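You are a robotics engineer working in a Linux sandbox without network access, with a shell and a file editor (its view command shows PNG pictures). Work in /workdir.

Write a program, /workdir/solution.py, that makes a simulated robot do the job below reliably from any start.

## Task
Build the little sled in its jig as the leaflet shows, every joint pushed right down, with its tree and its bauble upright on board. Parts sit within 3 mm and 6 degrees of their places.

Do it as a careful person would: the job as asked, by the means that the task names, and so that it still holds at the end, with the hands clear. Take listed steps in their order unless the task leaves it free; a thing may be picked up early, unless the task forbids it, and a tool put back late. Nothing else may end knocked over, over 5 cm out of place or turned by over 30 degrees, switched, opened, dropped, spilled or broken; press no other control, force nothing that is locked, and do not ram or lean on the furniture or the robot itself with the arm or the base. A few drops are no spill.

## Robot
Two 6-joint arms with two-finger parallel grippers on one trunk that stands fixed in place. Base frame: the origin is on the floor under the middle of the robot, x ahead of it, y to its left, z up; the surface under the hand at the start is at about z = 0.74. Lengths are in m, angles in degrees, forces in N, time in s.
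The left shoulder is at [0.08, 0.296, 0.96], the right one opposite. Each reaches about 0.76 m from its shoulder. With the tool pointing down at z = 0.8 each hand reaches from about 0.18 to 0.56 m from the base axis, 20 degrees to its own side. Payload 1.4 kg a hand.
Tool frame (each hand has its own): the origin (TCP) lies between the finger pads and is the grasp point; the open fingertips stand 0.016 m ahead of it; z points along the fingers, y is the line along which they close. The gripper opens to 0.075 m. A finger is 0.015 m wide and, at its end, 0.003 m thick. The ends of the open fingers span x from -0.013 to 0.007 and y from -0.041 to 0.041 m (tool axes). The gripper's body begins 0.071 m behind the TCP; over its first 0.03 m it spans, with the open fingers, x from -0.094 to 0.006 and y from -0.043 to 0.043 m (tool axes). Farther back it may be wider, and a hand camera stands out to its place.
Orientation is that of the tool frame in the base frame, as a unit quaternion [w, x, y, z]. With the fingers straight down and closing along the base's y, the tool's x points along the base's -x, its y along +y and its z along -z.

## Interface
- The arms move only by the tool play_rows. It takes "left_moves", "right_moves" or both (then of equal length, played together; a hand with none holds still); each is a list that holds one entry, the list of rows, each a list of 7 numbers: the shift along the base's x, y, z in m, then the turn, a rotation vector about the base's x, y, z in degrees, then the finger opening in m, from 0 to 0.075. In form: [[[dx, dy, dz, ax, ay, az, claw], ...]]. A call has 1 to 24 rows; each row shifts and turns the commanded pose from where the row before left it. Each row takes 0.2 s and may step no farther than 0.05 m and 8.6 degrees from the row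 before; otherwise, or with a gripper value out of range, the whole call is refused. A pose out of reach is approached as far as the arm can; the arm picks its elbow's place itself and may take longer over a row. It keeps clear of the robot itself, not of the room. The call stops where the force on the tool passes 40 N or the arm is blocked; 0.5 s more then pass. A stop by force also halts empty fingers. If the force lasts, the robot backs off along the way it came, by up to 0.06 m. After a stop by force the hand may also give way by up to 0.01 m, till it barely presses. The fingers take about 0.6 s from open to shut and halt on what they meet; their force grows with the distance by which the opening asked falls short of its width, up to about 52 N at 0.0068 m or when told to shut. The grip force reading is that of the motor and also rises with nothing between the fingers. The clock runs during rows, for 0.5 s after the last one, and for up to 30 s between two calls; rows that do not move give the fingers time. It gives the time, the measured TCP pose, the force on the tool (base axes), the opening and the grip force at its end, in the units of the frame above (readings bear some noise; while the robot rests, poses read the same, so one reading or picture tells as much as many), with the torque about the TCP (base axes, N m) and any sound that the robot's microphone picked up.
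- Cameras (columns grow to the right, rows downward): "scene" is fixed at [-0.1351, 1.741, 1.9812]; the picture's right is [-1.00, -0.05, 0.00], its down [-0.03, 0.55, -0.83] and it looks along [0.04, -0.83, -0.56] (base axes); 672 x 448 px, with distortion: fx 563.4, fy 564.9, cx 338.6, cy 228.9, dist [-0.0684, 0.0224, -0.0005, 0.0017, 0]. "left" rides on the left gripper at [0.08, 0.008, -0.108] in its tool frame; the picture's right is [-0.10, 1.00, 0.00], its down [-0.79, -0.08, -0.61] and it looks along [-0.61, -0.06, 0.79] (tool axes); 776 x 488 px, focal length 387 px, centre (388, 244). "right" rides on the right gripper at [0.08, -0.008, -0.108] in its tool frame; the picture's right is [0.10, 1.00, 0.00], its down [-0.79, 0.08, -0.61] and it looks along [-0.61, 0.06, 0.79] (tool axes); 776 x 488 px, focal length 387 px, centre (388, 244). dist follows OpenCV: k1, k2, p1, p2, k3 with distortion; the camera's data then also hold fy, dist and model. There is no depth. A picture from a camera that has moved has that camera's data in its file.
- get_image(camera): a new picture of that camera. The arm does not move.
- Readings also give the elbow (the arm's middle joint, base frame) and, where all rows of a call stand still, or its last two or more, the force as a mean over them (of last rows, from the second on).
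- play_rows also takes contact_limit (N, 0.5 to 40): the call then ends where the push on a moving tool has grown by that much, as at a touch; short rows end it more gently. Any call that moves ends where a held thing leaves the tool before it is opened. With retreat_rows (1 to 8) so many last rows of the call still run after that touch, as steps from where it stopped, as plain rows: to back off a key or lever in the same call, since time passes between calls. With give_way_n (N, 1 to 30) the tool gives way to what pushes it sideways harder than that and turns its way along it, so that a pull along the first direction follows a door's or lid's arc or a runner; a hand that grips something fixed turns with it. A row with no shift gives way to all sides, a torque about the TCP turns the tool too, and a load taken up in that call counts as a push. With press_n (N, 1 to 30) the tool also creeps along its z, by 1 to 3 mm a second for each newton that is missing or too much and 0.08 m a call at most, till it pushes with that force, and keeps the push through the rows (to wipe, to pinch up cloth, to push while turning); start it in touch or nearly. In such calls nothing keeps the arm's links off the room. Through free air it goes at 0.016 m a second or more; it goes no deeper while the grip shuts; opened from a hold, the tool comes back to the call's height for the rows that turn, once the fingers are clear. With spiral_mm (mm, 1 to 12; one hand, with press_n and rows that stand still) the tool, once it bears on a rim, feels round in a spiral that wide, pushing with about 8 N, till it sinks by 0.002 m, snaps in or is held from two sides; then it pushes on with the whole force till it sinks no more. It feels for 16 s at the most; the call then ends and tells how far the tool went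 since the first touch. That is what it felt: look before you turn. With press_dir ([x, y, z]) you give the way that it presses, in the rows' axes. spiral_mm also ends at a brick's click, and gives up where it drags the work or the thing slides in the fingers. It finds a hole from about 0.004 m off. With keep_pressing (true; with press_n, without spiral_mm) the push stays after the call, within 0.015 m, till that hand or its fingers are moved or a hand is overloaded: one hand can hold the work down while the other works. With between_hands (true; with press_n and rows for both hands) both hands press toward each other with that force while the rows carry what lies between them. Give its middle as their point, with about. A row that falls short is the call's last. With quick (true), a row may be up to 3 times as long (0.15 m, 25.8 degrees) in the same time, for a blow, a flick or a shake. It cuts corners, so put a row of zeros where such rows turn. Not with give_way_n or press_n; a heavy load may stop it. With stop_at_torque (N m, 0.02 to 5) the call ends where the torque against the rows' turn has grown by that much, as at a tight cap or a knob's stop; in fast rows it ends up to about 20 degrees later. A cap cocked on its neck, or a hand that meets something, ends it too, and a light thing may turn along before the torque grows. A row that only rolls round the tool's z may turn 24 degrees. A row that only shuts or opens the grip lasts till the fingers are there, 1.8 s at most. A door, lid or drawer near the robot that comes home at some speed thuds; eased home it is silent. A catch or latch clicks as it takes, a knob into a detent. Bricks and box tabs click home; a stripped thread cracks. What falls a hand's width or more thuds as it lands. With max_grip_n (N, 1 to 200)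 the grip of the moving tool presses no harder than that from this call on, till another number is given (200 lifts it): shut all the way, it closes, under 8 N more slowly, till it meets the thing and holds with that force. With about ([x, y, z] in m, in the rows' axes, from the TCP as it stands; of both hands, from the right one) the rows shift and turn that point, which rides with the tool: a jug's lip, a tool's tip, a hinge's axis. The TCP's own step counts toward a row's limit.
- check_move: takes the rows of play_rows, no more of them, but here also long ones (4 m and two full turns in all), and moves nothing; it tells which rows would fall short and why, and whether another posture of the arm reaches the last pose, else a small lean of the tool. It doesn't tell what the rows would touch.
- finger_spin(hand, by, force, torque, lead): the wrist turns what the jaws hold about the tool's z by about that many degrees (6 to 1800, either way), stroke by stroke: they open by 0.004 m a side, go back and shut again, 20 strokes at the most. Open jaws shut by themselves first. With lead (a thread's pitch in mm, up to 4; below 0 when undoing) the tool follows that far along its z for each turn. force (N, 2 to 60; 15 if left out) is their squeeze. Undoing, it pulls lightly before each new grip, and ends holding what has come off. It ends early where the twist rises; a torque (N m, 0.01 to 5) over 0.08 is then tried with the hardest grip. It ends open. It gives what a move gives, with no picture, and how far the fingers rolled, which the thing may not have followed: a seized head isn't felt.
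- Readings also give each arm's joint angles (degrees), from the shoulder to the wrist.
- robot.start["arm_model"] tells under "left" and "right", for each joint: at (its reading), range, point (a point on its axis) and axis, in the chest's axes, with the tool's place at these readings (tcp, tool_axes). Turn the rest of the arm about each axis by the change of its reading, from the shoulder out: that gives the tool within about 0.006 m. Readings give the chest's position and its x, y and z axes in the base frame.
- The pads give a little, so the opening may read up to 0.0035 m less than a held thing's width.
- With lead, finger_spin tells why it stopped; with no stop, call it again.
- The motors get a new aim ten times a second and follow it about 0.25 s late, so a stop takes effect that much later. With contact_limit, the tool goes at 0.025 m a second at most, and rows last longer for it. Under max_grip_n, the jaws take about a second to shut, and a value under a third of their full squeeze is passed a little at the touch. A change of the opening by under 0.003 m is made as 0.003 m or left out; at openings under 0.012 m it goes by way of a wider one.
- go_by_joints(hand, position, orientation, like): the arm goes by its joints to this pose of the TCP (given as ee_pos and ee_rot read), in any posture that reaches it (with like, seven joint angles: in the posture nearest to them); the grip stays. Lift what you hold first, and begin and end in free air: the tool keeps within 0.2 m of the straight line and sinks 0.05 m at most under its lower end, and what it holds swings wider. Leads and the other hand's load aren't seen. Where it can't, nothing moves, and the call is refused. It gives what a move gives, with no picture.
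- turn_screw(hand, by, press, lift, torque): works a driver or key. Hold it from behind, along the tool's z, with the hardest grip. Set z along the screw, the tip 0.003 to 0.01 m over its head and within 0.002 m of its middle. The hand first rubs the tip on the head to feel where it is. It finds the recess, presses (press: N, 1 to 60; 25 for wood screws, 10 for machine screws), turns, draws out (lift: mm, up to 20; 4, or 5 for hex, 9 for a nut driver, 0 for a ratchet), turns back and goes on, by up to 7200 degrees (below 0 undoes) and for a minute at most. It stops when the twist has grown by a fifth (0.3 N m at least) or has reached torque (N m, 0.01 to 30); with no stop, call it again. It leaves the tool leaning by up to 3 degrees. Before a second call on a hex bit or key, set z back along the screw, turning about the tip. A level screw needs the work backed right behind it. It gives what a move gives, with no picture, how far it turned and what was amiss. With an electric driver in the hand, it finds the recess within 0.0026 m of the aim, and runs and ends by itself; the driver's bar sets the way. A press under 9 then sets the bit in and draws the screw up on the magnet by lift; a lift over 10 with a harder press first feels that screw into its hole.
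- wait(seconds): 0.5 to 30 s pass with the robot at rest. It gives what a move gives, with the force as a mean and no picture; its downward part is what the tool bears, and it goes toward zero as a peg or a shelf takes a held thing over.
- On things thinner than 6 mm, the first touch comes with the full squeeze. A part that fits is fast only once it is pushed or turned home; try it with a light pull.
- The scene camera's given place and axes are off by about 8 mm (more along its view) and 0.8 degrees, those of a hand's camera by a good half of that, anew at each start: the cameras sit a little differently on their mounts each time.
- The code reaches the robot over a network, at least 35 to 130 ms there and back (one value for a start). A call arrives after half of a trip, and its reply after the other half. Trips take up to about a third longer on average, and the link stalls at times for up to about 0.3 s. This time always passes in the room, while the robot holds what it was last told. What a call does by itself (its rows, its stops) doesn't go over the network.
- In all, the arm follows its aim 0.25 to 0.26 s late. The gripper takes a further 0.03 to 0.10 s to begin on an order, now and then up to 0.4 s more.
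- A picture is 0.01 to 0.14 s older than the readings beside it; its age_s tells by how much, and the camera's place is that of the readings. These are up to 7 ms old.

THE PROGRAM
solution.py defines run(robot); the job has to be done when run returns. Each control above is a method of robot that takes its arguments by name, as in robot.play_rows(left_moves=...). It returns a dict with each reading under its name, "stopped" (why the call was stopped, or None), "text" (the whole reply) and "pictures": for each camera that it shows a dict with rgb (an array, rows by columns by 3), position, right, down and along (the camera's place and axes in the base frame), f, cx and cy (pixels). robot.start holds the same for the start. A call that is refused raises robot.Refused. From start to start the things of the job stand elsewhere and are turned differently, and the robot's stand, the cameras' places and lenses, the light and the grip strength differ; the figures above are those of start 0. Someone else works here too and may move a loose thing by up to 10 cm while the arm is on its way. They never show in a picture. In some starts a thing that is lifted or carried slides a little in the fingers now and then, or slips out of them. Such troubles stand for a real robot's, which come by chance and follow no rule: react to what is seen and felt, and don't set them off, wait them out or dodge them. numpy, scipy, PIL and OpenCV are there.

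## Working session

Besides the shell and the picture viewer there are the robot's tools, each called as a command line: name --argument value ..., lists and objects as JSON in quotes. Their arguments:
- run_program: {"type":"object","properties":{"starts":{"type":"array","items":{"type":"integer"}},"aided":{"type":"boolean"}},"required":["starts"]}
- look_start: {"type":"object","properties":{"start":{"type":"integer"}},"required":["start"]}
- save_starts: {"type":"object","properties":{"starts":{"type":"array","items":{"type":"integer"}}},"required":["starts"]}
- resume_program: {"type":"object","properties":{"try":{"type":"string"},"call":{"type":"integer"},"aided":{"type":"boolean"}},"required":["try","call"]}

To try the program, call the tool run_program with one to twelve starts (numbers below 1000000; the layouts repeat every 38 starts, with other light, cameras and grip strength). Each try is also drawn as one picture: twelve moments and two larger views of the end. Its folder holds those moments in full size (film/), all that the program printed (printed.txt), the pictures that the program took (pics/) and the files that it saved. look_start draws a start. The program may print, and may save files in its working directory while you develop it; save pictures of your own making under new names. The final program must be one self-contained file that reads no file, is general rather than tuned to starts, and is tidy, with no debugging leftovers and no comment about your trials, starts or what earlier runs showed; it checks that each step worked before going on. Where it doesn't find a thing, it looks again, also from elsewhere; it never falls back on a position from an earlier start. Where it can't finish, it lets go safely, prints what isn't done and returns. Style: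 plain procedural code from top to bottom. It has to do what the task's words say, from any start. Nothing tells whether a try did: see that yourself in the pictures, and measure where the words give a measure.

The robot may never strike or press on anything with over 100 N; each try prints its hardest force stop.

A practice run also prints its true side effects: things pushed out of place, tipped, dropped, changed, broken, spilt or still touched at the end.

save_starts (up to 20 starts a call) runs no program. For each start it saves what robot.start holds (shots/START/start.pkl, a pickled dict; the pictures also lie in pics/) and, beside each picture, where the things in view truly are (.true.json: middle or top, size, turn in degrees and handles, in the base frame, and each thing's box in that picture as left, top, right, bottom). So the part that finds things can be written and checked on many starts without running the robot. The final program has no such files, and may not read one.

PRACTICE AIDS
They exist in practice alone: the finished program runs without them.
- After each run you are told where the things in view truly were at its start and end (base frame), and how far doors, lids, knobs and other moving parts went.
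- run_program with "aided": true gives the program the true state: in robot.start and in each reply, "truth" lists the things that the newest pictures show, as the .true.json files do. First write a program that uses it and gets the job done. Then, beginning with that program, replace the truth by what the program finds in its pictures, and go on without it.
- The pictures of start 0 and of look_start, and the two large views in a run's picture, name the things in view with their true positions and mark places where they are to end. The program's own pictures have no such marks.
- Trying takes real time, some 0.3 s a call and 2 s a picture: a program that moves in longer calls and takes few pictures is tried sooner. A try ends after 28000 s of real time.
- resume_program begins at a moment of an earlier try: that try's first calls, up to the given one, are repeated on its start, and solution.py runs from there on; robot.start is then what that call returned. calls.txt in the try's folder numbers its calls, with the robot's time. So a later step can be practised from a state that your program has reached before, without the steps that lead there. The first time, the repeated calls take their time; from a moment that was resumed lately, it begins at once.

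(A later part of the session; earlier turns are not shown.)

```bash
cd /workdir && wc -l src/*.py exp/*.py dev/*.py | tail -70 && cat build.py
```

```text
    29 exp/e19.py
    32 exp/e2.py
    24 exp/e20.py
    22 exp/e21.py
    25 exp/e22.py
    18 exp/e23.py
    10 exp/e24.py
    10 exp/e25.py
    12 exp/e26.py
    35 exp/e3.py
     9 exp/e4.py
    22 exp/e5.py
    64 exp/e6.py
    21 exp/e7.py
     6 exp/e8.py
    16 exp/e9.py
     9 exp/lib.py
    11 exp/old_nudge.py
    36 exp/press_old.py
     1 exp/res.py
   138 dev/aid.py
    42 dev/ba.py
    29 dev/cache.py
   101 dev/core0.py
    26 dev/fr.py
    10 dev/fr2.py
    10 dev/fr3.py
    32 dev/kin.py
    14 dev/lay.py
    41 dev/lib0.py
    21 dev/load.py
     6 dev/m.py
    23 dev/n.py
     4 dev/plan1.py
    42 dev/shapes0.py
    25 dev/t1.py
    24 dev/t10.py
    20 dev/t11.py
    11 dev/t12.py
    14 dev/t13.py
    23 dev/t2.py
    14 dev/t20.py
    17 dev/t21.py
     8 dev/t22.py
    10 dev/t23.py
     7 dev/t24.py
    17 dev/t3.py
     8 dev/t30.py
     6 dev/t31.py
    20 dev/t32.py
     9 dev/t33.py
     8 dev/t34.py
     9 dev/t35.py
    14 dev/t36.py
    20 dev/t37.py
    19 dev/t4.py
     5 dev/t40.py
    19 dev/t41.py
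    17 dev/t42.py
     8 dev/t43.py
    11 dev/t44.py
    19 dev/t45.py
    23 dev/t46.py
    26 dev/t5.py
    11 dev/t6.py
    14 dev/t7.py
    41 dev/t8.py
    18 dev/t9.py
    25 dev/util.py
  3480 total
import sys,glob
parts=sorted(glob.glob('/workdir/src/p*.py'))
s=''.join(open(p).read() if i==0 else '\n'+open(p).read() for i,p in enumerate(parts))
for extra in sys.argv[1:]: s+='\n'+open(extra).read()
open('/workdir/solution.py','w').write(s)
compile(s,'solution.py','exec'); print(len(s.splitlines()),'lines')

import dis,builtins,types
code=compile(s,'solution.py','exec'); used=set(); made=set(dir(builtins))
def walk(c,top):
    for i in dis.get_instructions(c):
        if i.opname in('LOAD_GLOBAL','LOAD_NAME'): used.add(i.argval)
        if i.opname in('STORE_NAME','STORE_GLOBAL'): made.add(i.argval)
    for k in c.co_consts:
        if isinstance(k,types.CodeType): walk(k,False)
walk(code,True)
print('undefined:',sorted(used-made)); print('unused:',sorted(made-used-set(dir(builtins))) if len(sys.argv)==1 else '')
```

```bash
cd /workdir && cat src/p3_arms.py
```

```text
# ---------------------------------------------------------------- the arms
# Joints: turn, shoulder, elbow, wrist pitch, wrist side, roll. An arm's readings miss the true grip
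# by a "bias" that a Kalman filter learns from the pictures: a shift of the shoulder, a twist of the
# tool, joint offsets, sag under gravity and a passing error in each joint.

SHOULDERS = {"left": np.array([0.06, 0.3, 0.96]), "right": np.array([0.06, -0.3, 0.96])}
LINKS = np.array([(0, 0, 0), (0.02, 0, 0), (0, 0, 0.264), (0.245, 0, 0.06), (0.074, 0, 0), (0, 0, 0)])
JOINT_AXES = np.eye(3)[[2, 1, 1, 1, 2, 0]]
JOINT_SIGNS = {"left": (-1, 1, 1, 1, 1, -1), "right": (1, 1, 1, 1, -1, 1)}
TOOL = pose((0.1663, 0, -0.044), turn(y=90))
LIMITS = np.array([(-140, 140), (-88, 118), (-62, 85), (-88, 88), (-88, 88), (-118, 118)])
STIFFNESS, FLEX = np.array([80, 80, 80, 10, 10, 10]), 0.075
SHIFT, TWIST, OFFSET, SAG, PASSING = slice(0, 3), slice(3, 9), slice(9, 15), slice(15, 21), slice(21, 27)
BIAS_SD = np.r_[[0.008] * 3, [0.005] * 3, [2.0] * 3, 1.5, [1.0] * 5, [0.3] * 6, [0.15] * 3, [0.3] * 3]


def joint_frames(hand, q):
    frames = [pose(SHOULDERS[hand])]
    for link, R in zip(LINKS, Rotation.from_rotvec(JOINT_AXES * q[:, None], degrees=True).as_matrix()):
        frames.append(frames[-1] @ pose(link, R))
    return np.array(frames[1:] + [frames[-1] @ TOOL])


def joints_for(hand, T):
    """Joint angles for tool poses in the base frame, and how many degrees the tightest joint has left."""
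    W = T @ inv(TOOL)
    x, y, z = np.moveaxis(W[..., :3, 3] - SHOULDERS[hand], -1, 0)
    yaw = np.arctan2(y, x)
    c, s = np.cos(yaw)[..., None], np.sin(yaw)[..., None]
    ahead, aside = c * W[..., 0, :3] + s * W[..., 1, :3], c * W[..., 1, :3] - s * W[..., 0, :3]
    pitch = np.arctan2(-W[..., 2, 0], ahead[..., 0])
    out, up = np.hypot(x, y) - LINKS[1, 0] - LINKS[4, 0] * np.cos(pitch), z + LINKS[4, 0] * np.sin(pitch)
    upper, fore = norm(LINKS[2:4])
    bend = np.arccos(((out ** 2 + up ** 2 - upper ** 2 - fore ** 2) / (2 * upper * fore)).clip(-1, 1))
    shoulder = np.arctan2(out, up) - np.arctan2(fore * np.sin(bend), upper + fore * np.cos(bend))
    elbow = bend - np.arctan2(LINKS[3, 0], LINKS[3, 2])
    q = np.degrees(np.stack([yaw, shoulder, elbow, pitch - shoulder - elbow, np.arcsin(aside[..., 0].clip(-1, 1)),
                             np.arctan2(-aside[..., 2], aside[..., 1])], -1))
    return q, np.minimum(q - LIMITS[:, 0], LIMITS[:, 1] - q).min(-1)


def joint_errors(hand, q, bias):
    frames = joint_frames(hand, q)
    masses = ((2, 1.0, frames[2, :3, 3]), (3, 0.8, frames[3, :3, 3]), (6, 0.8, apply(frames[5], (0.06, 0, 0))))
    load = [sum(mass * np.cross(p - frames[i, :3, 3], -9.8 * UP) @ frames[i, :3, :3] @ JOINT_AXES[i]
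                for last, mass, p in masses if i < last) for i in range(6)]
    return bias[OFFSET] + bias[SAG] * load + bias[PASSING]


def true_pose(hand, q, bias):
    T = joint_frames(hand, q + joint_errors(hand, q, bias))[-1]
    return STATE["base"] @ shifted(T, bias[SHIFT]) @ twist(bias[TWIST])


def rough_joints(hand, T):
    """Joints and their margin for world poses of the grip, with the joint errors of the present posture."""
    arm = ARMS[hand]
    q, margin = joints_for(hand, pose(-arm["bias"][SHIFT]) @ inv(STATE["base"]) @ T @ inv(twist(arm["bias"][TWIST])))
    q = q - joint_errors(hand, arm["joints"], arm["bias"])
    return q, np.minimum(margin, np.minimum(q - LIMITS[:, 0], LIMITS[:, 1] - q).min(-1))


def posture_for(hand, T):
    """What the joints read when the grip is at the world pose T."""
    arm, q = ARMS[hand], rough_joints(hand, T)[0]
    return q + joint_errors(hand, arm["joints"], arm["bias"]) - joint_errors(hand, q, arm["bias"])


def reading_for(hand, T):
    return joint_frames(hand, posture_for(hand, T))[-1]


def bias_rows(hand, q):
    bias = ARMS[hand]["bias"]
    back = inv(true_pose(hand, q, bias))
    return np.array([twist_of(back @ true_pose(hand, q, bias + step)) / step.max() for step in np.diag(BIAS_SD) / 20]).T


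def learn(view):
    """Takes the fitted pose of a view's hand into its arm's bias."""
    hand, arm = view["hand"], ARMS[view["hand"]]
    J = bias_rows(hand, view["joints"])
    prior = J @ arm["covariance"] @ J.T
    gain = arm["covariance"] @ J.T @ inv(prior)
    for _ in range(2):
        arm["bias"] = arm["bias"] + gain @ twist_of(inv(true_pose(hand, view["joints"], arm["bias"])) @ view["T"])
    arm["covariance"] = arm["covariance"] - gain @ (prior - view["covariance"]) @ gain.T
    arm["T"] = true_pose(hand, arm["joints"], arm["bias"])


def forget(hand, q_before, q):
    """The passing errors fade as the arm moves."""
    arm, kept = ARMS[hand], np.ones(len(BIAS_SD))
    kept[PASSING] = np.exp(-(norm(q - q_before) + 0.3) / 20)
    arm["bias"] = arm["bias"] * kept
    arm["covariance"] = arm["covariance"] * np.outer(kept, kept) + np.diag((1 - kept ** 2) * BIAS_SD ** 2)


def read_pose(hand, reply):
    q = (np.delete(reply[hand + "_joint angles"], 2) - (0, 0, 90, 0, 90, 0)) * JOINT_SIGNS[hand]
    return pose(reply[hand + "_ee_pos"], joint_frames(hand, q)[-1, :3, :3])


def take_readings(reply):
    """A loaded joint bends beyond its motor, by a share of what that motor lags behind its command."""
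    for hand, arm in ARMS.items():
        read = read_pose(hand, reply)
        q = (1 + FLEX) * joints_for(hand, read)[0] - FLEX * joints_for(hand, arm["aim"])[0]
        forget(hand, arm.get("joints", q), q)
        arm.update(read=read, joints=q, T=true_pose(hand, q, arm["bias"]), width=reply[hand + "_width"],
                   squeeze=reply[hand + "_finger_force"],
                   force=STATE["base"][:3, :3] @ reply.get(hand + "_mean force", reply[hand + "_contact_force"]))


def set_up(robot):
    SHAPES.update(make_shapes())
    STATE.update(robot=robot, base=pose(-TABLE * UP))
    for hand in HANDS:
        ARMS[hand] = {"bias": np.zeros(len(BIAS_SD)), "covariance": np.diag(BIAS_SD ** 2), "claw": OPEN,
                      "aim": read_pose(hand, robot.start), "holds": None, "adrift": False}
    take_readings(robot.start)
    for hand, arm in ARMS.items():
        picture = robot.start["pictures"][hand]
        axes = Rotation.from_matrix(np.array([picture[key] for key in ("right", "down", "along")]).T).as_matrix()
        arm["camera"] = inv(arm["read"]) @ pose(picture["position"], axes)


def expect(view):
    """Puts a view where its arm's readings and bias say that it was taken."""
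    arm, J = ARMS[view["hand"]], bias_rows(view["hand"], view["joints"])
    view["T"] = true_pose(view["hand"], view["joints"], arm["bias"])
    view["prior"] = view["covariance"] = J @ arm["covariance"] @ J.T
    return view


def look(hand):
    return expect(make_view(hand, STATE["robot"].get_image(camera=hand)["pictures"][hand]))


# ---------------------------------------------------------------- moving

TABLE, OPEN = 0.74, 0.075


def play(hand, aims, claw=None, rest=0, stride=0.045, swing=8.0, **options):
    """Takes the commanded pose (base frame) through the aims. Returns why it fell short, if it did."""
    arm, rows, last = ARMS[hand], [], ARMS[hand]["aim"]
    arm["claw"] = arm["claw"] if claw is None else float(np.clip(claw, 0, OPEN))
    for aim in aims:
        step, last = gap(last, aim), aim
        count = int(max(norm(step[:3]) / stride, norm(step[3:]) / swing)) + 1
        rows += [[*step / count, arm["claw"]]] * count
    rows = np.array(rows + [[0] * 6 + [arm["claw"]]] * rest)
    for some in np.split(rows, range(24, len(rows), 24)):
        reply = STATE["robot"].play_rows(**{hand + "_moves": [some.tolist()]}, **options)
        short = re.search(r"out of reach.*row (\d+):.*short by ([\d.]+) m", reply["text"])
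        if short:
            some, arm["adrift"] = some[:int(short[1])], True
            some[-1] *= max(1 - float(short[2]) / max(norm(some[-1, :3]), 1e-6), 0)
        for row in some:
            arm["aim"] = pose(arm["aim"][:3, 3] + row[:3], turn(*row[3:6]) @ arm["aim"][:3, :3])
        if reply["stopped"]:
            arm["aim"], arm["adrift"] = read_pose(hand, reply), False
        take_readings(reply)
        if reply["stopped"] or short:
            return reply["stopped"] or "out of reach"
    return None


def glide(hand, T, **options):
    return play(hand, [reading_for(hand, T)], **options)


def swing_through(hand, postures):
    """Moves the joints evenly from posture to posture, pausing at each."""
    start, aims = joints_for(hand, ARMS[hand]["aim"])[0], []
    for end in postures:
        steps = np.linspace(start, end, int(abs(end - start).max() / 5) + 2)
        aims += [joint_frames(hand, q)[-1] for q in (*steps[1:], end)]
        start = end
    return play(hand, aims)


def nudge(hand, T):
    """Moves the command by what the grip still lacks of T. The shoulder moves in jerks, so it is left
    alone where the other joints can make up for it."""
    arm = ARMS[hand]
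    frames, miss = joint_frames(hand, arm["joints"]), posture_for(hand, T) - arm["joints"]
    axes = np.einsum("ijk,ik->ij", frames[:6, :3, :3], JOINT_AXES)
    J = (np.c_[np.radians(np.cross(axes, frames[6, :3, 3] - frames[:6, :3, 3])), axes] / spread(0.3, 0.5, 0.8)).T
    step = np.linalg.lstsq(J * (1, 0, 1, 1, 1, 1), J @ miss, rcond=None)[0]
    step = miss if norm(J @ (step - miss)) > 1.2 else 0.85 * step
    return play(hand, [joint_frames(hand, joints_for(hand, arm["aim"])[0] + step)[-1]], rest=1, stride=0.015)


def settle(hand, T, within=0.6 * MM, tries=6):
    """Glides to T and works off what the joints' friction leaves."""
    for _ in range(tries):
        stopped = nudge(hand, T)
        if stopped or norm(gap(ARMS[hand]["T"], T)[:3] * (1, 1, 0.6)) < within:
            return stopped
    return None


def loaded_aim(hand, T, force, point):
    """The command under which the arm, held at T, bears on a point with a force (both in the world frame)."""
    bias, q = ARMS[hand]["bias"], posture_for(hand, T)
    frames = STATE["base"] @ pose(bias[SHIFT]) @ joint_frames(hand, q + joint_errors(hand, q, bias))[:6]
    torque = (np.cross(point - frames[:, :3, 3], force) * np.einsum("ijk,ik->ij", frames[:, :3, :3], JOINT_AXES)).sum(1)
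    return joint_frames(hand, q + np.degrees(torque / STIFFNESS) * (1 + FLEX))[-1]


def relax(hand):
    """Takes the load off an arm that bears on something."""
    arm = ARMS[hand]
    play(hand, [arm["read"]], stride=0.012, rest=3)
    for _ in range(4):
        if arm["adrift"] and norm(arm["force"]) > 6:
            eased = loaded_aim(hand, arm["T"], 0.7 * arm["force"], arm["T"][:3, 3])
            play(hand, [eased @ inv(arm["read"]) @ arm["aim"]], stride=0.012, rest=3)
```

```bash
cd /workdir && cat src/p8_hands.py
```

```text
# ---------------------------------------------------------------- watching the work

STILL, LOOSE, IN_HAND = spread(0.7, 0.4, 0.3, 0.2), spread(5, 4, 1, 1.5), np.array([2 * MM, 0.4 * MM, 2 * MM, 1, 3, 1])
ON_SLED, IN_SLOT = spread(1.3, 0.8, 0.8), np.array([1.2 * MM, 0.3 * MM, 0.6 * MM, 2.5, 0.5, 0.2])


def reseat(name):
    """A built part is sought from its drawn place, slid along as last seen; a runner may lean in its slot."""
    thing, drawn = THINGS[name], drawn_place(name)
    aside = 3 * (thing["kind"] != "runner")
    thing["T"] = shifted(drawn, (gap(drawn, thing["T"])[:3] / MM).clip((-6, -aside, 0), (1, aside, 0)) * MM)
    thing["sd"] = ON_SLED if aside else IN_SLOT


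def observe(hands, point, doubts={}, stages=NEAR, strained=None):
    """Takes new pictures and fits the things around a point; those in doubts may be off by so much.
    A strained arm bends unseen by its motors, so its pose is taken from the pictures and nothing is learnt."""
    views = [look(hand) for hand in hands]
    for view in views:
        view["prior"] = view["prior"] + np.diag(spread(1.5, 0.4) ** 2) * (view["hand"] == strained)
    names = [name for name, thing in THINGS.items() if name != "leaflet" and
             (name in doubts or distance_to(thing["shape"], place_of(name), point[None], 0.2)[0] < 0.13)]
    for name in names:
        THINGS[name]["sd"] = doubts.get(name, FIXED if name == "jig" else STILL)
        if name in STATE["built"] and name not in doubts:
            reseat(name)
    result = fit(views, names, stages)
    count = sum(n for name, (_, n) in result.items() if not THINGS[name]["hand"])
    if sum(share * n for name, (share, n) in result.items() if not THINGS[name]["hand"]) > 0.55 * count > 15:
        for view in views:
            if view["hand"] == strained:
                ARMS[strained]["T"] = view["T"]
            else:
                learn(view)
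    if "bauble" in doubts:
        thing, T = THINGS["bauble"], capped(place_of("bauble"), views, 30)
        thing.update({"in_hand": inv(ARMS[thing["hand"]]["T"]) @ T} if thing["hand"] else {"T": T})
    STATE["latest"] = views
    return result


def watch(hand, point, poses):
    """Puts the other hand where it sees a point across this hand's line of sight, out of the way of its poses."""
    other = other_than(hand)
    busy = np.concatenate([arm_balls(hand, posture_for(hand, T)) for T in poses])
    busy[:, 3] += 0.015 + 0.035 * (THINGS[ARMS[hand]["holds"]]["kind"] in SWAY)
    natural = heading(point - apply(STATE["base"], SHOULDERS[other]))
    bearing = natural + 0.6 * ((heading(poses[0][:, 1]) - natural + 90) % 180 - 90)
    camera = ARMS[other]["T"] @ ARMS[other]["camera"]
    seen = apply(inv(camera), point)
    if 0.2 < seen[2] < 0.42 and abs(seen[0]) < 0.45 * seen[2] and -0.5 < seen[1] / seen[2] < -0.12 \
            and abs(heading(point - camera[:3, 3]) - bearing) < 22 and ball_gap(arm_balls(other), busy) > ARM_GAP:
        return HANDS
    for T in islice(viewpoints(other, point, bearing, 33, busy), 3):
        if travel(other, T, False):
            return HANDS
    if ball_gap(arm_balls(other), busy) < ARM_GAP:
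        travel(other, parking_pose(other), False)
    return (hand,)


# ---------------------------------------------------------------- taking and setting down

SQUEEZE = {"tree": 32, "bauble": 12}


def lifted(hand, T, way, height):
    """T moved along a way by so much, or by as much as the arm can reach."""
    poses = np.array([shifted(T, way * h) for h in np.linspace(height, 0, 12)])
    return poses[np.argmax(rough_joints(hand, poses)[1] > 2)]


def holding(hand):
    arm = ARMS[hand]
    return arm["width"] > 0.5 * arm["pinch"] and arm["squeeze"] > 2


def take_hold(hand, name):
    """Enters that the fingers have shut on a thing, which centres it between them."""
    arm, thing, pinch = ARMS[hand], THINGS[name], ARMS[hand]["grasp"]
    miss = twist_of(inv(arm["T"]) @ thing["T"] @ pinch)
    thing.update(hand=hand, in_hand=twist(miss * (1, 0, 1, 0, 1, 0)) @ inv(pinch))
    arm["holds"] = name


def let_go(hand):
    """Takes the load off the arm, opens the fingers and draws them out."""
    arm = ARMS[hand]
    relax(hand)
    if arm["holds"]:
        THINGS[arm["holds"]].update(T=place_of(arm["holds"]), hand=None)
    arm["holds"] = None
    play(hand, [], claw=arm["width"] + CLAW_ROOM, rest=4, max_grip_n=200)
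    start, way = arm["T"], way_out(arm["T"])
    settle(hand, lifted(hand, start, way, 0.006), tries=1)
    glide(hand, lifted(hand, start, way, HOVER), stride=0.012)


def pick(name, move):
    """Takes a thing with the planned grasp and lifts it. Returns what went wrong, if anything did."""
    hand, thing = move["hand"], THINGS[name]
    arm, thing["T"] = ARMS[hand], move["from"]
    arm.update(grasp=move["grasp"], pinch=move["width"])
    grip = lambda out: lifted(hand, thing["T"] @ move["grasp"], way_out(thing["T"] @ move["grasp"]), out)
    play(hand, [], claw=move["width"] + CLAW_ROOM, rest=1)
    if not travel(hand, grip(HOVER)):
        return "no way"
    for i, out in enumerate((0.02, 0, 0, 0)):
        share, count = observe([hand], thing["T"][:3, 3], {name: LOOSE if out else spread(1.5, 1.5, 0.7, 0.7)},
                               WIDE if out else NEAR)[name]
        note("pick", name, "%.2f/%d" % (share, count), mm(gap(move["from"], thing["T"])), mm(gap(grip(0), arm["T"])))
        if out and (share < GOOD.get(thing["kind"], 0.65) - 0.1 or not alike(thing["kind"], thing["T"], move["from"], 0.012)):
            return "moved"
        if norm(gap(arm["T"], grip(0))[:3]) < MM:
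            break
        steps = (0.02, 0.01, 0) if i == 1 else (out,)
        if any(settle(hand, grip(step), MM if step else 0.6 * MM) for step in steps):
            break
    if norm(gap(arm["T"], grip(0))[:3]) > 3 * MM:
        let_go(hand)
        return "blocked"
    play(hand, [], claw=0, rest=7, max_grip_n=SQUEEZE.get(thing["kind"], 200))
    note("width", arm["width"], arm["squeeze"])
    if not -6 * MM < arm["width"] - move["width"] < 3 * MM:
        let_go(hand)
        return "missed"
    take_hold(hand, name)
    start = arm["T"]
    settle(hand, shifted(start, UP * 0.008), tries=1)
    glide(hand, lifted(hand, start, UP, HOVER), stride=0.012)
    return None if holding(hand) else "dropped"


def touch_down(hand, grip, lowest):
    """Lowers the grip toward its goal in small steps, till something holds it up or it is at the lowest height."""
    arm = ARMS[hand]
    for _ in range(20):
        target = max(arm["T"][2, 3] - grip[2, 3] - 3 * MM, lowest)
        stopped = settle(hand, shifted(grip, UP * target), 0.7 * MM, 2)
        if stopped or arm["T"][2, 3] - grip[2, 3] - target > 1.3 * MM or target == lowest:
            break
    note("down", mm(gap(grip, arm["T"])))


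def bear(hand, grip, point, loads, rock=np.zeros(3)):
    """Bears on a point with one load (N) after the other, while the grip stays as high over its goal as
    it is and rocks once about that point (by a rotation vector)."""
    offset, aims = UP * (ARMS[hand]["T"][2, 3] - grip[2, 3]), []
    for load, (x, y) in zip(loads, arc(0, 0, 1, 45, 360, len(loads) - 1) + [(0, 0)]):
        T = pose(point + offset, turn(*(rock * y + UP * 0.7 * norm(rock) * x))) @ pose(-point) @ grip
        aims.append(loaded_aim(hand, T, load, point + offset))
    return play(hand, aims, rest=1, stride=0.022)


# How a part goes in: the point that stands for its joints, the height (mm) at which they may first touch and
# that under which they have found their way, the force with which it feels for that and the most that takes
# it home, and how it is rocked while it feels.
FITS = {"runner": (X * 30, 8, 5.5, 4, 7, 0.6 * Y), "bearer": (UP * 10, 20, 18.5, 3, 28, 1.0 * X),
        "backrest": (UP * 10, 20, 18.5, 3, 28, 1.0 * X), "wide slat": (UP * 0, 10, 8.3, 3, 22, 1.0 * Y),
        "narrow slat": (UP * 0, 10, 8.3, 3, 22, 1.0 * Y), "tow bar": (UP * 0, 15, 11, 2, 8, 1.2 * X),
        "tree": (UP * 0, 11, 9.8, 4, 20, 1.5 * Y), "bauble": (UP * 0, 6, 4, 1.5, 1.5, 0 * Y)}
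HOME, SWAY = 0.7, {"bearer": 0.75, "backrest": 0.4}


def joint_of(kind, T):
    return apply(T, FITS[kind][0] * MM)


def joint_offset(hands, name, place, tag=()):
    """Measures how far (mm) the joints of the held part stand from their place."""
    thing = THINGS[name]
    result = observe(hands, joint_of(thing["kind"], place), {name: IN_HAND / 3}, strained=thing["hand"])
    joint = (joint_of(thing["kind"], place_of(name)) - joint_of(thing["kind"], place)) / MM
    note("  ", *tag, joint, mm(gap(place, place_of(name)))[3:], *[mm(gap(drawn_place(n), THINGS[n]["T"]))[[0, 2, 3] if THINGS[n]["kind"] == "runner" else [0, 1, 2]] for n in STATE["built"]][-3:], "%.2f" % result[name][0], "ADRIFT" * ARMS[thing["hand"]]["adrift"])
    return joint


def feel_in(hand, hands, name, goal):
    """Stirs and rocks the held part under a light push till it drops into its joints. Returns whether it did."""
    thing = THINGS[name]
    _, _, found, feel, _, rock = FITS[thing["kind"]]
    side, force, last = np.zeros(2), 1.5, None
    for tries in range(14):
        joint = joint_offset(hands, name, goal, ("feel", np.r_[side, force]))
        if joint[2] < found or not holding(hand):
            break
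        if tries:
            side = (side - (0.06 + 0.03 * force) * (2 * joint[:2] - last[:2])).clip(-1 - 0.25 * force, 1 + 0.25 * force)
            force = min(1.1 * force + 1, feel)
        stir, last = min(0.25 + 0.15 * tries, 1.5), joint
        loads = [np.r_[side + stir * np.array([y, x]), -force] for x, y in arc(0, 0, 1, 45, 360, 8) + [(0, 0)]]
        if bear(hand, goal @ inv(thing["in_hand"]), joint_of(thing["kind"], goal), loads, rock):
            break
    return joint[2] < found


def drive_home(hand, hands, name, place, ahead):
    """Pushes the held part down its joints, so much (mm) ahead of its place while that is still free. A snug
    joint makes the sled lean, so where the part stalls the push grows and sways it upright. Returns whether it got home."""
    thing, force, stalls, last, finished = THINGS[name], 2.0, 0, np.inf, False
    most, point, loads = FITS[thing["kind"]][4], joint_of(thing["kind"], place), [np.zeros(3)]
    for _ in range(36):
        x, y, height = joint_offset(hands, name, place, ("drive", loads[-1], len(loads)))
        stalls, last = (0 if last - height > 1 else stalls + 1), height
        home = height < HOME and (abs(y) < 1.3 or thing["kind"] != "bearer")
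        if home and finished or force == most and stalls > 3 or not holding(hand):
            break
        if home:
            force, finished = min(1.3 * force + 3, most), True
        elif stalls and force < most:
            force, stalls = min(1.14 * force + 1.2, most), 1
        along = (-ahead - x) / max(height - 11, 3) if height > 9 else 0.05 - 0.1 * x
        loads = [force * np.array([np.clip(along, -0.3, 0.4), np.clip(-0.12 * y, -0.35, 0.35) * min(1, 6 / force), -1])]
        if stalls and force > 4 and not home and thing["kind"] in SWAY:
            sway = min(SWAY[thing["kind"]] * force, 10) * min(0.4 + 0.3 * abs(y), 1)
            loads = [loads[0] * (1, 0, 1) - Y * np.sign(y) * sway] * 2 + loads
        if bear(hand, place @ inv(thing["in_hand"]), point, loads):
            break
    return height < 2 * HOME


def put(name, move, goal_now):
    """Carries the held thing over its place, measures it there and sets it in. Returns what went wrong."""
    hand, thing = move["hand"], THINGS[name]
    arm, entry = ARMS[hand], FITS[thing["kind"]][1] * MM if move["final"] else 2 * MM
    grip = lambda height: lifted(hand, goal_now() @ inv(thing["in_hand"]), UP, height)
    if not travel(hand, grip(entry + 0.02)):
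        return "no way"
    point = apply(goal_now(), middle_of(thing["kind"]))
    hands = watch(hand, point, [grip(0), grip(HOVER)])
    for i in range(5):
        before = thing["in_hand"]
        share, count = observe(hands, point, {name: IN_HAND / (1 + i)}, NEAR if i else WIDE)[name]
        miss = gap(shifted(goal_now(), UP * (entry + 2.5 * MM)), place_of(name))
        note("over", name, "%.2f/%d" % (share, count), "slid", mm(gap(before, thing["in_hand"])), "miss", mm(miss))
        if not holding(hand):
            return "dropped"
        if i and norm(miss[:2]) < 0.6 * MM:
            break
        settle(hand, grip(entry + 2.5 * MM))
    keep(name + " over")
    touch_down(hand, grip(0), FITS[thing["kind"]][2] * MM - MM if move["final"] else -1.5 * MM)
    if move["final"]:
        if not feel_in(hand, hands, name, goal_now()):
            relax(hand)
            glide(hand, lifted(hand, arm["T"], UP, HOVER), stride=0.012)
            return "not in"
        drive_home(hand, hands, name, move["to"], 1.4 * (thing["kind"] == "bearer" and len(STATE["built"]) == 2))
        keep(name + " in")
    thing["T"] = seen = place_of(name)
    let_go(hand)
    thing["T"] = seen
    observe(hands, point, {name: spread(2, 2)})
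    return None
```

```bash
cd /workdir && cat src/p9_job.py; cat exp/e8.py exp/e18.py exp/e26.py exp/old_nudge.py
```

```text
# ---------------------------------------------------------------- the job

STEPS = [("runner", at(0, -GAUGE, 8)), ("runner", at(0, GAUGE, 8)), ("bearer", at(POST, 0, 38)), ("bearer", at(-POST, 0, 38)),
         ("wide slat", at(0, 0, 60)), ("narrow slat", at(0, -PEG, 60)), ("narrow slat", at(0, PEG, 60)),
         ("backrest", at(BACK_POST, 0, 38)), ("tow bar", at(FORK, 0, 64)), ("tree", at(TREE_HOLE, 0, 55)),
         ("bauble", at(BAUBLE_HOLE, 0, 86))]
CARRIED_BY = {"bearer": ("runner", Y * GAUGE), "backrest": ("runner", Y * GAUGE), "tow bar": ("runner", Y * GAUGE),
              "wide slat": ("bearer", X * POST), "narrow slat": ("bearer", X * POST),
              "tree": ("wide slat", X * 10), "bauble": ("wide slat", X * 10)}


def nearest_twin(kind, T, other):
    poses = twins(kind, T)
    return poses[np.argmax(np.einsum("nij,ij->n", poses[:, :3, :3], other[:3, :3]))]


def drift_of(kind, place):
    """How the joints for a part stand off their drawn places, as a level move of the world."""
    if kind not in CARRIED_BY:
        return at(-2.5)
    carrier, half = CARRIED_BY[kind]
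    joints, moved = place[:3, 3] + UP * 0.01 + np.array([half, -half]) * MM, []
    for joint in joints:
        name = min((n for n in STATE["built"] if THINGS[n]["kind"] == carrier), key=lambda n: norm(STATE["built"][n][:3, 3] - joint))
        drawn = nearest_twin(carrier, STATE["built"][name], THINGS[name]["T"])
        moved.append(apply(THINGS[name]["T"] @ inv(drawn), joint))
    R = turn(z=np.clip(heading(moved[0] - moved[1]) - heading(half), -0.7, 0.7))
    return pose((np.mean(moved, 0) - R @ joints.mean(0)) * (1, 1, 0) - X * 2.3 * MM * (kind == "bearer" and len(STATE["built"]) == 2), R)


def drawn_place(name):
    return nearest_twin(THINGS[name]["kind"], STATE["built"][name], THINGS[name]["T"])


def inspect():
    """Measures the sled. Returns how far each built part stands from its place."""
    result = observe(HANDS, np.array([0, 0, 0.05]), {}, WIDE[1:])
    note("sled", *["%s%s(%s|%.1f)" % (n[0], n[-1], " ".join("%.1f" % x for x in mm(gap(drawn_place(n), THINGS[n]["T"]))), result[n][0]) for n in STATE["built"]])
    return {name: gap(drawn_place(name), THINGS[name]["T"]) for name in STATE["built"]}


def do_step(kind, place):
    name = min((n for n in names_of(kind) if n not in STATE["built"]), key=lambda n: norm(THINGS[n]["T"][:3, 3] - place[:3, 3]))
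    for attempt in range(4):
        goals = [(place, 0)] + [(place @ pose(R=turn(y=a)), 2 - 0.7 * a) for a in (-4, -8, -12, -16) if kind == "backrest"]
        move = plan_move(name, goals, 0)
        note(name, "plan", move and (move["hand"], move["final"], "%.1f" % move["cost"], "%.0f" % (move["width"] / MM)), move and mm(twist_of(move["to"] @ move["grasp"] @ pose(R=DOWNWARD))))
        if not move:
            return False
        trouble = pick(name, move) or put(name, move, lambda: (drift_of(kind, place) if move["final"] else at()) @ move["to"])
        if trouble:
            note("TROUBLE", trouble)
            return False
        if move["final"]:
            stuck = THINGS[name]["T"][2, 3] - move["to"][2, 3] > 2 * MM
            STATE["built"][name] = place
            inspect()
            keep(name + " end")
            return not stuck
    return False
def go(robot):
    set_up(robot); STATE['built'] = {}; t0 = time.time()
    survey(); print('\nsurvey', round(time.time() - t0))
    for kind, place in STEPS:
        if not do_step(kind, place): break
    print('FIN', kind, round(time.time() - t0))
def go(robot):
    resume_any(robot, RESUMES)
    for kind, place in STEPS[len(STATE['built']):]:
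        if not do_step(kind, place): break
    print(kind)
def go(robot):
    set_up(robot); STATE['built']={}; h='left'; arm=ARMS[h]; rng=np.random.default_rng(0); R={0:[],1:[]}
    for x,y,pitch in ((0.35,0.1,0),(0.5,0.15,5),(0.58,0.1,20),(0.63,0.3,15),(0.33,-0.14,15),(0.45,0.3,0)):
        for rep in range(2):
          for m,f in enumerate((old_nudge,nudge)):
            T=STATE['base']@pose((x+rng.normal(0,.003),y+rng.normal(0,.003),0.86),turn(z=heading((x-.06,y-.3)))@turn(y=-pitch)@DOWNWARD)
            swing_through(h,[posture_for(h,shifted(T,UP*0.02))]); out=[]
            for k in range(5):
                f(h,T); out.append(mm(gap(T,arm['T'])))
            R[m].append(out)
    for m in R:
        o=np.array(R[m]); note(m,'lat',np.sqrt((o[...,:2]**2).sum(-1).mean(0)),'z',np.sqrt((o[...,2]**2).mean(0)),'rot',np.sqrt((o[...,3:]**2).sum(-1).mean(0)),'max',abs(o[:,1:,:3]).max((0,1)))
def old_nudge(hand, T):
    """Moves the command by what the joints still lack of the posture for T, and a little more where they turn back."""
    arm = ARMS[hand]
    miss, lead = posture_for(hand, T) - arm["joints"], joints_for(hand, arm["aim"])[0] - arm["joints"]
    way = np.sign(miss) * (abs(miss) > DEAD_BAND)
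    lead = np.where(way * lead < FRICTION * abs(way), (lead + way * FRICTION) / 2, lead)
    return play(hand, [joint_frames(hand, arm["joints"] + lead + miss * np.where(abs(miss) > 0.6, 1, 0.8))[-1]], rest=1, stride=0.015)


FRICTION = np.array([0.08, 0.2, 0.1, 0.15, 0.15, 0.15])
DEAD_BAND = np.array([0.03, 0.03, 0.03, 0.06, 0.06, 0.15])
```

```bash
cd /workdir && cat src/p7_survey.py; cat dev/aid.py
```

```text
# ---------------------------------------------------------------- taking stock

PARTS = {"runner": 2, "bearer": 2, "wide slat": 1, "narrow slat": 2, "backrest": 1, "tow bar": 1, "tree": 1, "bauble": 1}
FIXED = spread(0, 0)


def grip_by_jig(view):
    """The grip's pose relative to the jig, from one view and an arm that is not calibrated yet; or None."""
    poses = poses_to_try("jig", [study(view)], table_grid(0.012), 6)
    guesses = [T @ flip for T in best_poses("jig", poses, [view], 7 * MM, 4, spread(8, 4, 12, 2))
               for flip in (at(), at(-6, yaw=180)) if (T @ flip)[0, 0] > 0]
    quality, T = max([judge("jig", "jig", T, [view], spread(30, 6), WIDE) for T in guesses], key=lambda r: r[0], default=(0, None))
    if quality < 0.8:
        return None
    add_thing("jig", "jig", T, FIXED)
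    fit([view], ["jig"], WIDE)
    del THINGS["jig"]
    return inv(T) @ view["T"]


def calibrate(sightings):
    """Places the robot relative to the jig, and finds the arms' biases, from views with the grips' poses."""
    size = PASSING.start

    def misses(x):
        STATE["base"] = inv(pose((x[0], x[1], TABLE), turn(z=x[2])))
        for i, hand in enumerate(HANDS):
            ARMS[hand]["bias"] = np.r_[x[3 + i * size:][:size], np.zeros(6)] * BIAS_SD
        return np.concatenate([x[3:], *[twist_of(inv(true_pose(view["hand"], view["joints"], ARMS[view["hand"]]["bias"])) @ T)
                                        / spread(1.5, 0.4) for view, T in sightings]])

    view, T = sightings[0]
    jig = inv(STATE["base"]) @ view["T"] @ inv(T)
    misses(least_squares(misses, np.r_[jig[:2, 3], heading(jig[:, 0]), np.zeros(2 * size)], x_scale="jac", max_nfev=15).x)
    add_thing("jig", "jig", at(), FIXED)


def learn_from(views, names):
    """Goes through the views in their order and learns the arms' biases anew from the named things."""
    for hand, arm in ARMS.items():
        arm["covariance"], last = np.diag(BIAS_SD ** 2), arm["joints"]
        mine = [view for view in views if view["hand"] == hand]
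        for view in sorted(mine, key=lambda v: -len(edges_in_sight(v, "jig", {"jig": at()}, {})[0])):
            forget(hand, last, view["joints"])
            last, result = view["joints"], fit([expect(view)], names, WIDE)
            count = sum(n for _, n in result.values())
            if count > 80 and sum(share * n for share, n in result.values()) > 0.7 * count:
                learn(view)
            else:
                expect(view)
        forget(hand, last, arm["joints"])
        arm["T"] = true_pose(hand, arm["joints"], arm["bias"])


def names_of(kind):
    return [kind if PARTS.get(kind, 1) == 1 else f"{kind} {i + 1}" for i in range(PARTS.get(kind, 1))]


def find_on_table(name, kind, views, spots):
    """Looks for a thing in its holder's seats, then on the table at the spots."""
    holder, seats = SEATS.get(kind, (None, ()))
    seats = THINGS[holder]["T"] @ np.array(seats) if holder in THINGS else np.zeros((0, 4, 4))
    if find(name, kind, views, seats) and THINGS[name]["quality"] > 0.78:
        return True
    THINGS.pop(name, None)
    spots = spots if kind in ("bauble", "wide slat", "narrow slat") and "slat rest" in THINGS else spots[support_under(spots) == 0]
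    return find(name, kind, views, np.r_[seats, poses_to_try(kind, views, spots, 12 if kind == "tree" else 6)])


def take_stock(views, first=True):
    """Enters whatever the views show and is not known yet."""
    if "leaflet" not in THINGS:
        poses = np.array([at(x, y, 0, yaw) for x in range(110, 290, 8) for y in range(-120, 121, 8) for yaw in range(-15, 16, 2)])
        find("leaflet", "leaflet", views, poses, 5 * MM, 3, spread(5, 1.5, 0, 0))
        print('leaflet', round(STATE['quality'], 2), end=' ')
        for view in views:
            del view["colours"]
    wide, close = table_spots(views, 0.008, 0.12), table_spots(views, 0.005, 0.05)
    for kind in ("rack", "ornament rack", "wide slat", "narrow slat", "slat rest", "runner", "backrest", "bearer", "tow bar", "bauble", "tree"):
        if kind == "tow bar" and first:
            names = [name for name in THINGS if name != "leaflet"]
            fit(views, names)
            for name in names[1:]:
                THINGS[name]["sd"] = spread(1, 0.5, 0.3, 0.2)
            learn_from(views, names)
        for name in names_of(kind):
            if name not in THINGS:
                t0 = time.time()
                find_on_table(name, kind, views, wide if kind in ("rack", "wide slat", "narrow slat") else close)
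                print(name[:4], '%.2f/%.0fs' % (STATE['quality'], time.time() - t0), end=' ')


def watch_from(hand, x, y, z, yaw, pitch):
    side = 1 if hand == "left" else -1
    return STATE["base"] @ pose((x, y * side, TABLE + z), turn(z=yaw * side) @ turn(y=-pitch) @ DOWNWARD)


def survey():
    """Looks over the table with both hands, calibrates them on the jig and enters what is there."""
    views = [look(hand) for hand in HANDS]
    for hand in HANDS:
        play(hand, [], claw=0.012, rest=1)
        swing_through(hand, [posture_for(hand, parking_pose(hand))])
    for hand in HANDS:
        for place in ((0.31, 0.38, 0.24, -15, -5), (0.4, 0.38, 0.25, -25, 5), (0.47, 0.33, 0.24, 0, 22),
                      (0.45, 0.1, 0.24, -10, 22), (0.38, 0.11, 0.25, 0, 5), (0.31, 0.12, 0.24, 0, -6)):
            swing_through(hand, [posture_for(hand, watch_from(hand, *place))])
            views.append(look(hand))
        swing_through(hand, [posture_for(hand, parking_pose(hand))])
        fit_camera_mount(hand, [view for view in views if view["hand"] == hand][::2])
    sightings = [(view, grip_by_jig(expect(view))) for view in views]
    calibrate([(view, T) for view, T in sightings if T is not None])
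    learn_from(views, ["jig"])
    take_stock(views)
    STATE["views"] = views


def free_spots(others, radius):
    """A few places on the bare table, well apart, with so much room around them."""
    spots = table_grid(0.02, (0.26, -0.6), (0.62, 0.5))
    around = spots[:, None] + np.c_[disc(0, 0, radius * 0.8), np.zeros(24)][::2]
    bare = bare_share(STATE["views"], around.reshape(-1, 3)).reshape(len(spots), -1).min(1) > 0.5
    room = np.min([distance_to(THINGS[name]["shape"], THINGS[name]["T"], spots + UP * 3 * MM, 0.15) for name in others], 0)
    chosen = []
    for spot in sorted(spots[bare & (room > radius)], key=norm):
        if all(norm(spot - other) > 0.09 for other in chosen):
            chosen.append(spot)
    return chosen[:5]

# ================= development aids (not in the final program)
import pickle, time
LOG = []
np.set_printoptions(suppress=True, linewidth=170)
def mm(v): v=np.array(v,float); return np.r_[v[:3]*1000, v[3:]].round(2)
class Rec:
    def __init__(s, r): s.r = r; s.start = r.start; s.Refused = r.Refused; s.n = 0; s.truth = {}; LOG.append(dict(call='start', r={k: v for k, v in r.start.items() if k != 'pictures'}))
    def __getattr__(s, name):
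        f = getattr(s.r, name)
        def g(**kw):
            r = f(**kw); s.n += 1
            LOG.append(dict(call=name, kw=kw, n=s.n, r={k: v for k, v in r.items() if k != 'pictures'}))
            if 'truth' in r: s.last_truth = r['truth']
            return r
        return g
def dump(): pickle.dump(LOG, open('log.pkl', 'wb')); open('notes.txt', 'w').write('\n'.join(NOTES) + '\n')
NOTES = []
def note(*a):
    f = lambda x: '[' + ' '.join('%.1f' % v for v in x) + ']' if isinstance(x, np.ndarray) else '%.3g' % x if isinstance(x, float) else str(x)
    NOTES.append('%d ' % getattr(STATE.get('robot'), 'n', 0) + ' '.join(map(f, a)))
KIND = {'sled runner': ('runner', (-12.9, 0, 33.6)), 'cross bearer': ('bearer', (0, 0, 16)), 'backrest': ('backrest', (0, 0, 40)), 'narrow slat': ('narrow slat', (0, 0, 3)),
        'wide slat': ('wide slat', (0, 0, 3)), 'tow bar': ('tow bar', (0, 0, 0)), 'small bauble': ('bauble', (0, 0, 9.5)), 'mini yarn tree': ('tree', (0, 0, 37.5)), 'slotted rack': ('rack', (0, 0, 5.5))}
def truth_poses(truth):
    out = []
    for t in (truth['things'] if isinstance(truth, dict) else truth):
        if t['name'] in KIND:
            kind, c = KIND[t['name']]
            out.append((kind, pose(t['centre'], turn(z=t['yaw'] + 90)) @ at(*-np.array(c, float)), t))
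    return out
def aided_world(robot):
    P = truth_poses(robot.start['truth'])
    back = [T for k, T, t in P if k == 'backrest'][0]
    J = back @ at(-52.9, -261, -4)
    STATE['base'] = inv(J)
    take_readings(robot.start)
    add_thing('jig', 'jig', np.eye(4), spread(0, 0))
    count = {}
    for k, T, t in P:
        count[k] = count.get(k, 0) + 1
        name = k + (' %d' % count[k] if k in ('runner', 'bearer', 'narrow slat') else '')
        add_thing(name, k, STATE['base'] @ T, spread(3, 1, 0.5, 0.5))
def overlay(view, name=None, names=None, crop=None, zoom=1):
    im = np.ascontiguousarray(np.clip(view['rgb'][..., ::-1] * 1.25, 0, 255).astype('u1'))
    im = cv2.resize(im, None, fx=zoom, fy=zoom, interpolation=cv2.INTER_CUBIC)
    C = inv(camera_of(view))
    scene = {n: (t['shape'], C @ place_of(n)) for n, t in THINGS.items()}
    for n in (names or scene):
        P, _, _ = visible_edges(view, *scene[n], [scene[m] for m in scene if m != n])
        for u, v in (pixels(view, P) + .5) * zoom: im[int(v), int(u)] = (0, 255, 0) if not THINGS[n]['hand'] else (255, 255, 0)
    P, _, _ = visible_edges(view, finger_shape(view['width']), inv(ARMS[view['hand']]['camera']), masked=False)
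    for u, v in (pixels(view, P) + .5) * zoom: im[int(v), int(u)] = (0, 255, 255)
    if crop: im = im[crop[1] * zoom:crop[3] * zoom, crop[0] * zoom:crop[2] * zoom]
    im = im[::-1, ::-1]
    if name: cv2.imwrite(name, im)
    return im
DOWN = np.diag([-1.0, 1, -1])
def tool(x, y, z, yaw=0, pitch=0, roll=0): return pose(np.array([x, y, z]) * MM, turn(z=yaw) @ turn(y=-pitch) @ turn(x=roll) @ DOWN)
def snap():
    LOG.append(dict(call='snap', arms={h: dict(a) for h, a in ARMS.items()}, base=STATE['base'], things={n: {k: v for k, v in t.items() if k != 'shape'} for n, t in THINGS.items()}, state={'built': dict(STATE.get('built', {}))}))
_look = look
def look(hand):
    snap(); v = _look(hand); LOG.append(dict(call='view', view={k: x for k, x in v.items() if k not in ('smooth', 'free', 'rgb')}, jpg=cv2.imencode('.png', v['rgb'])[1])); return v
def view_pose(h, target, az, el, dist, off=19):
    d = turn(z=az) @ turn(y=el) @ np.array([1., 0, 0])
    R = turn(z=az) @ turn(y=-(90 - el + off - 37.6)) @ DOWN
    return pose(np.array(target) * MM - d * dist * MM - R @ ARMS[h]['camera'][:3, 3], R)
def run_dir(run):
    import glob
    return sorted(glob.glob('/workdir/runs/' + ('%03d_*' % run if isinstance(run, int) else '%03d_start%d' % run)))[0]
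def resume(robot, run, index=-1):
    import glob
    L = pickle.load(open(run_dir(run) + '/log.pkl', 'rb'))
    if index > 0: L = L[:[i for i, e in enumerate(L) if e.get('n') == index + 1][0]]; index = -1
    s = [e for e in L if e['call'] == 'snap'][index]
    SHAPES.update(make_shapes()); STATE.update(robot=robot, base=s['base']); STATE.update(s.get('state', {}))
    ARMS.update({h: dict(a) for h, a in s['arms'].items()})
    for n, t in s['things'].items(): THINGS[n] = {**t, 'shape': SHAPES[t['kind']]}
    for e in L[max(i for i, e in enumerate(L) if e is s):]:
        for h in HANDS:
            for row in e.get('kw', {}).get(h + '_moves', [[]])[0]:
                A = ARMS[h]['aim']; ARMS[h]['aim'] = pose(A[:3, 3] + row[:3], turn(*row[3:6]) @ A[:3, :3]); ARMS[h]['claw'] = row[6]
    take_readings(robot.wait(seconds=0.5))
def run(robot):
    robot = Rec(robot)
    try: go(robot)
    finally: snap(); dump()

def keep(tag):
    snap()
    cv2.imwrite(tag.replace(' ', '_') + '.jpg', np.hstack([overlay(v) for v in STATE['latest']]))

def frame_state(hands, point, name, tag):
    arm = ARMS[THINGS[name]['hand'] or 'left']
    keepb = (arm['bias'].copy(), arm['covariance'].copy(), arm['T'].copy())
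    arm['covariance'] = arm['covariance'] + np.diag(np.r_[[0.001 ** 2] * 3, np.zeros(24)])
    d = {n: spread(1.5, 2) for n in STATE['built']}
    if THINGS[name]['hand']: d[name] = IN_HAND / 2
    observe(hands, point, d, WIDE[1:])
    out = []
    for n in sorted(set(STATE['built']) | {name}):
        T = place_of(n); k = THINGS[n]['kind']
        P = STATE['built'].get(n, STATE.get('place'))
        e = mm(gap(nearest_twin(k, P, T), T)).round(1); out.append('%s%s(%s)' % (n[0], n[-1], ' '.join('%.1f' % x for x in e[:6])))
    print('    ', tag, ' '.join(out))
    arm['bias'], arm['covariance'], arm['T'] = keepb

def resume_any(robot, options):
    """options: (run, start, global call). Picks the one whose last readings match."""
    r = robot.wait(seconds=0.5); best = None
    for run, start, n in options:
        L = pickle.load(open(run_dir((run, start)) + '/log.pkl', 'rb'))
        cut = [i for i, e in enumerate(L) if e.get('n') == n][0]
        while cut + 1 < len(L) and L[cut + 1]['call'] in ('view',): cut += 1
        nxt = [e for e in L[cut + 1:] if e['call'] == 'snap']
        L = L[:cut + 1]
        last = [e for e in L if 'left_ee_pos' in e.get('r', {})][-1]['r']
        d = sum(norm(np.subtract(last[h + '_ee_pos'], r[h + '_ee_pos'])) for h in HANDS)
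        if best is None or d < best[0]: best = (d, L, n, (run, start), nxt)
    d, L, n, key, nxt = best
    s = [e for e in L if e['call'] == 'snap'][-1]
    SHAPES.update(make_shapes()); STATE.update(robot=robot, base=s['base']); STATE.update(s.get('state', {}))
    ARMS.update({h: dict(a) for h, a in s['arms'].items()})
    for name, t in s['things'].items(): THINGS[name] = {**t, 'shape': SHAPES[t['kind']]}
    for e in L[max(i for i, e in enumerate(L) if e is s):]:
        for h in HANDS:
            for row in e.get('kw', {}).get(h + '_moves', [[]])[0]:
                A = ARMS[h]['aim']; ARMS[h]['aim'] = pose(A[:3, 3] + row[:3], turn(*row[3:6]) @ A[:3, :3]); ARMS[h]['claw'] = row[6]
    take_readings(r); robot.n = n + 1
    root = L[0].get('root', key); LOG[0]['root'] = root
    STATE['views'] = old_views(root)
    print('resumed', key, n, 'miss %.4f' % d)
def old_views(run, count=14):
    import glob
    L = pickle.load(open(run_dir(run) + '/log.pkl', 'rb')); out = []
    for e in [e for e in L if e['call'] == 'view'][:count]:
        v = dict(e['view']); v['rgb'] = cv2.imdecode(e['jpg'], 1); v['smooth'] = cv2.GaussianBlur(np.sqrt(v['rgb'].astype(np.float32) / 255), (0, 0), 0.7); mask_fingers(v); out.append(expect(v))
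    return out
```

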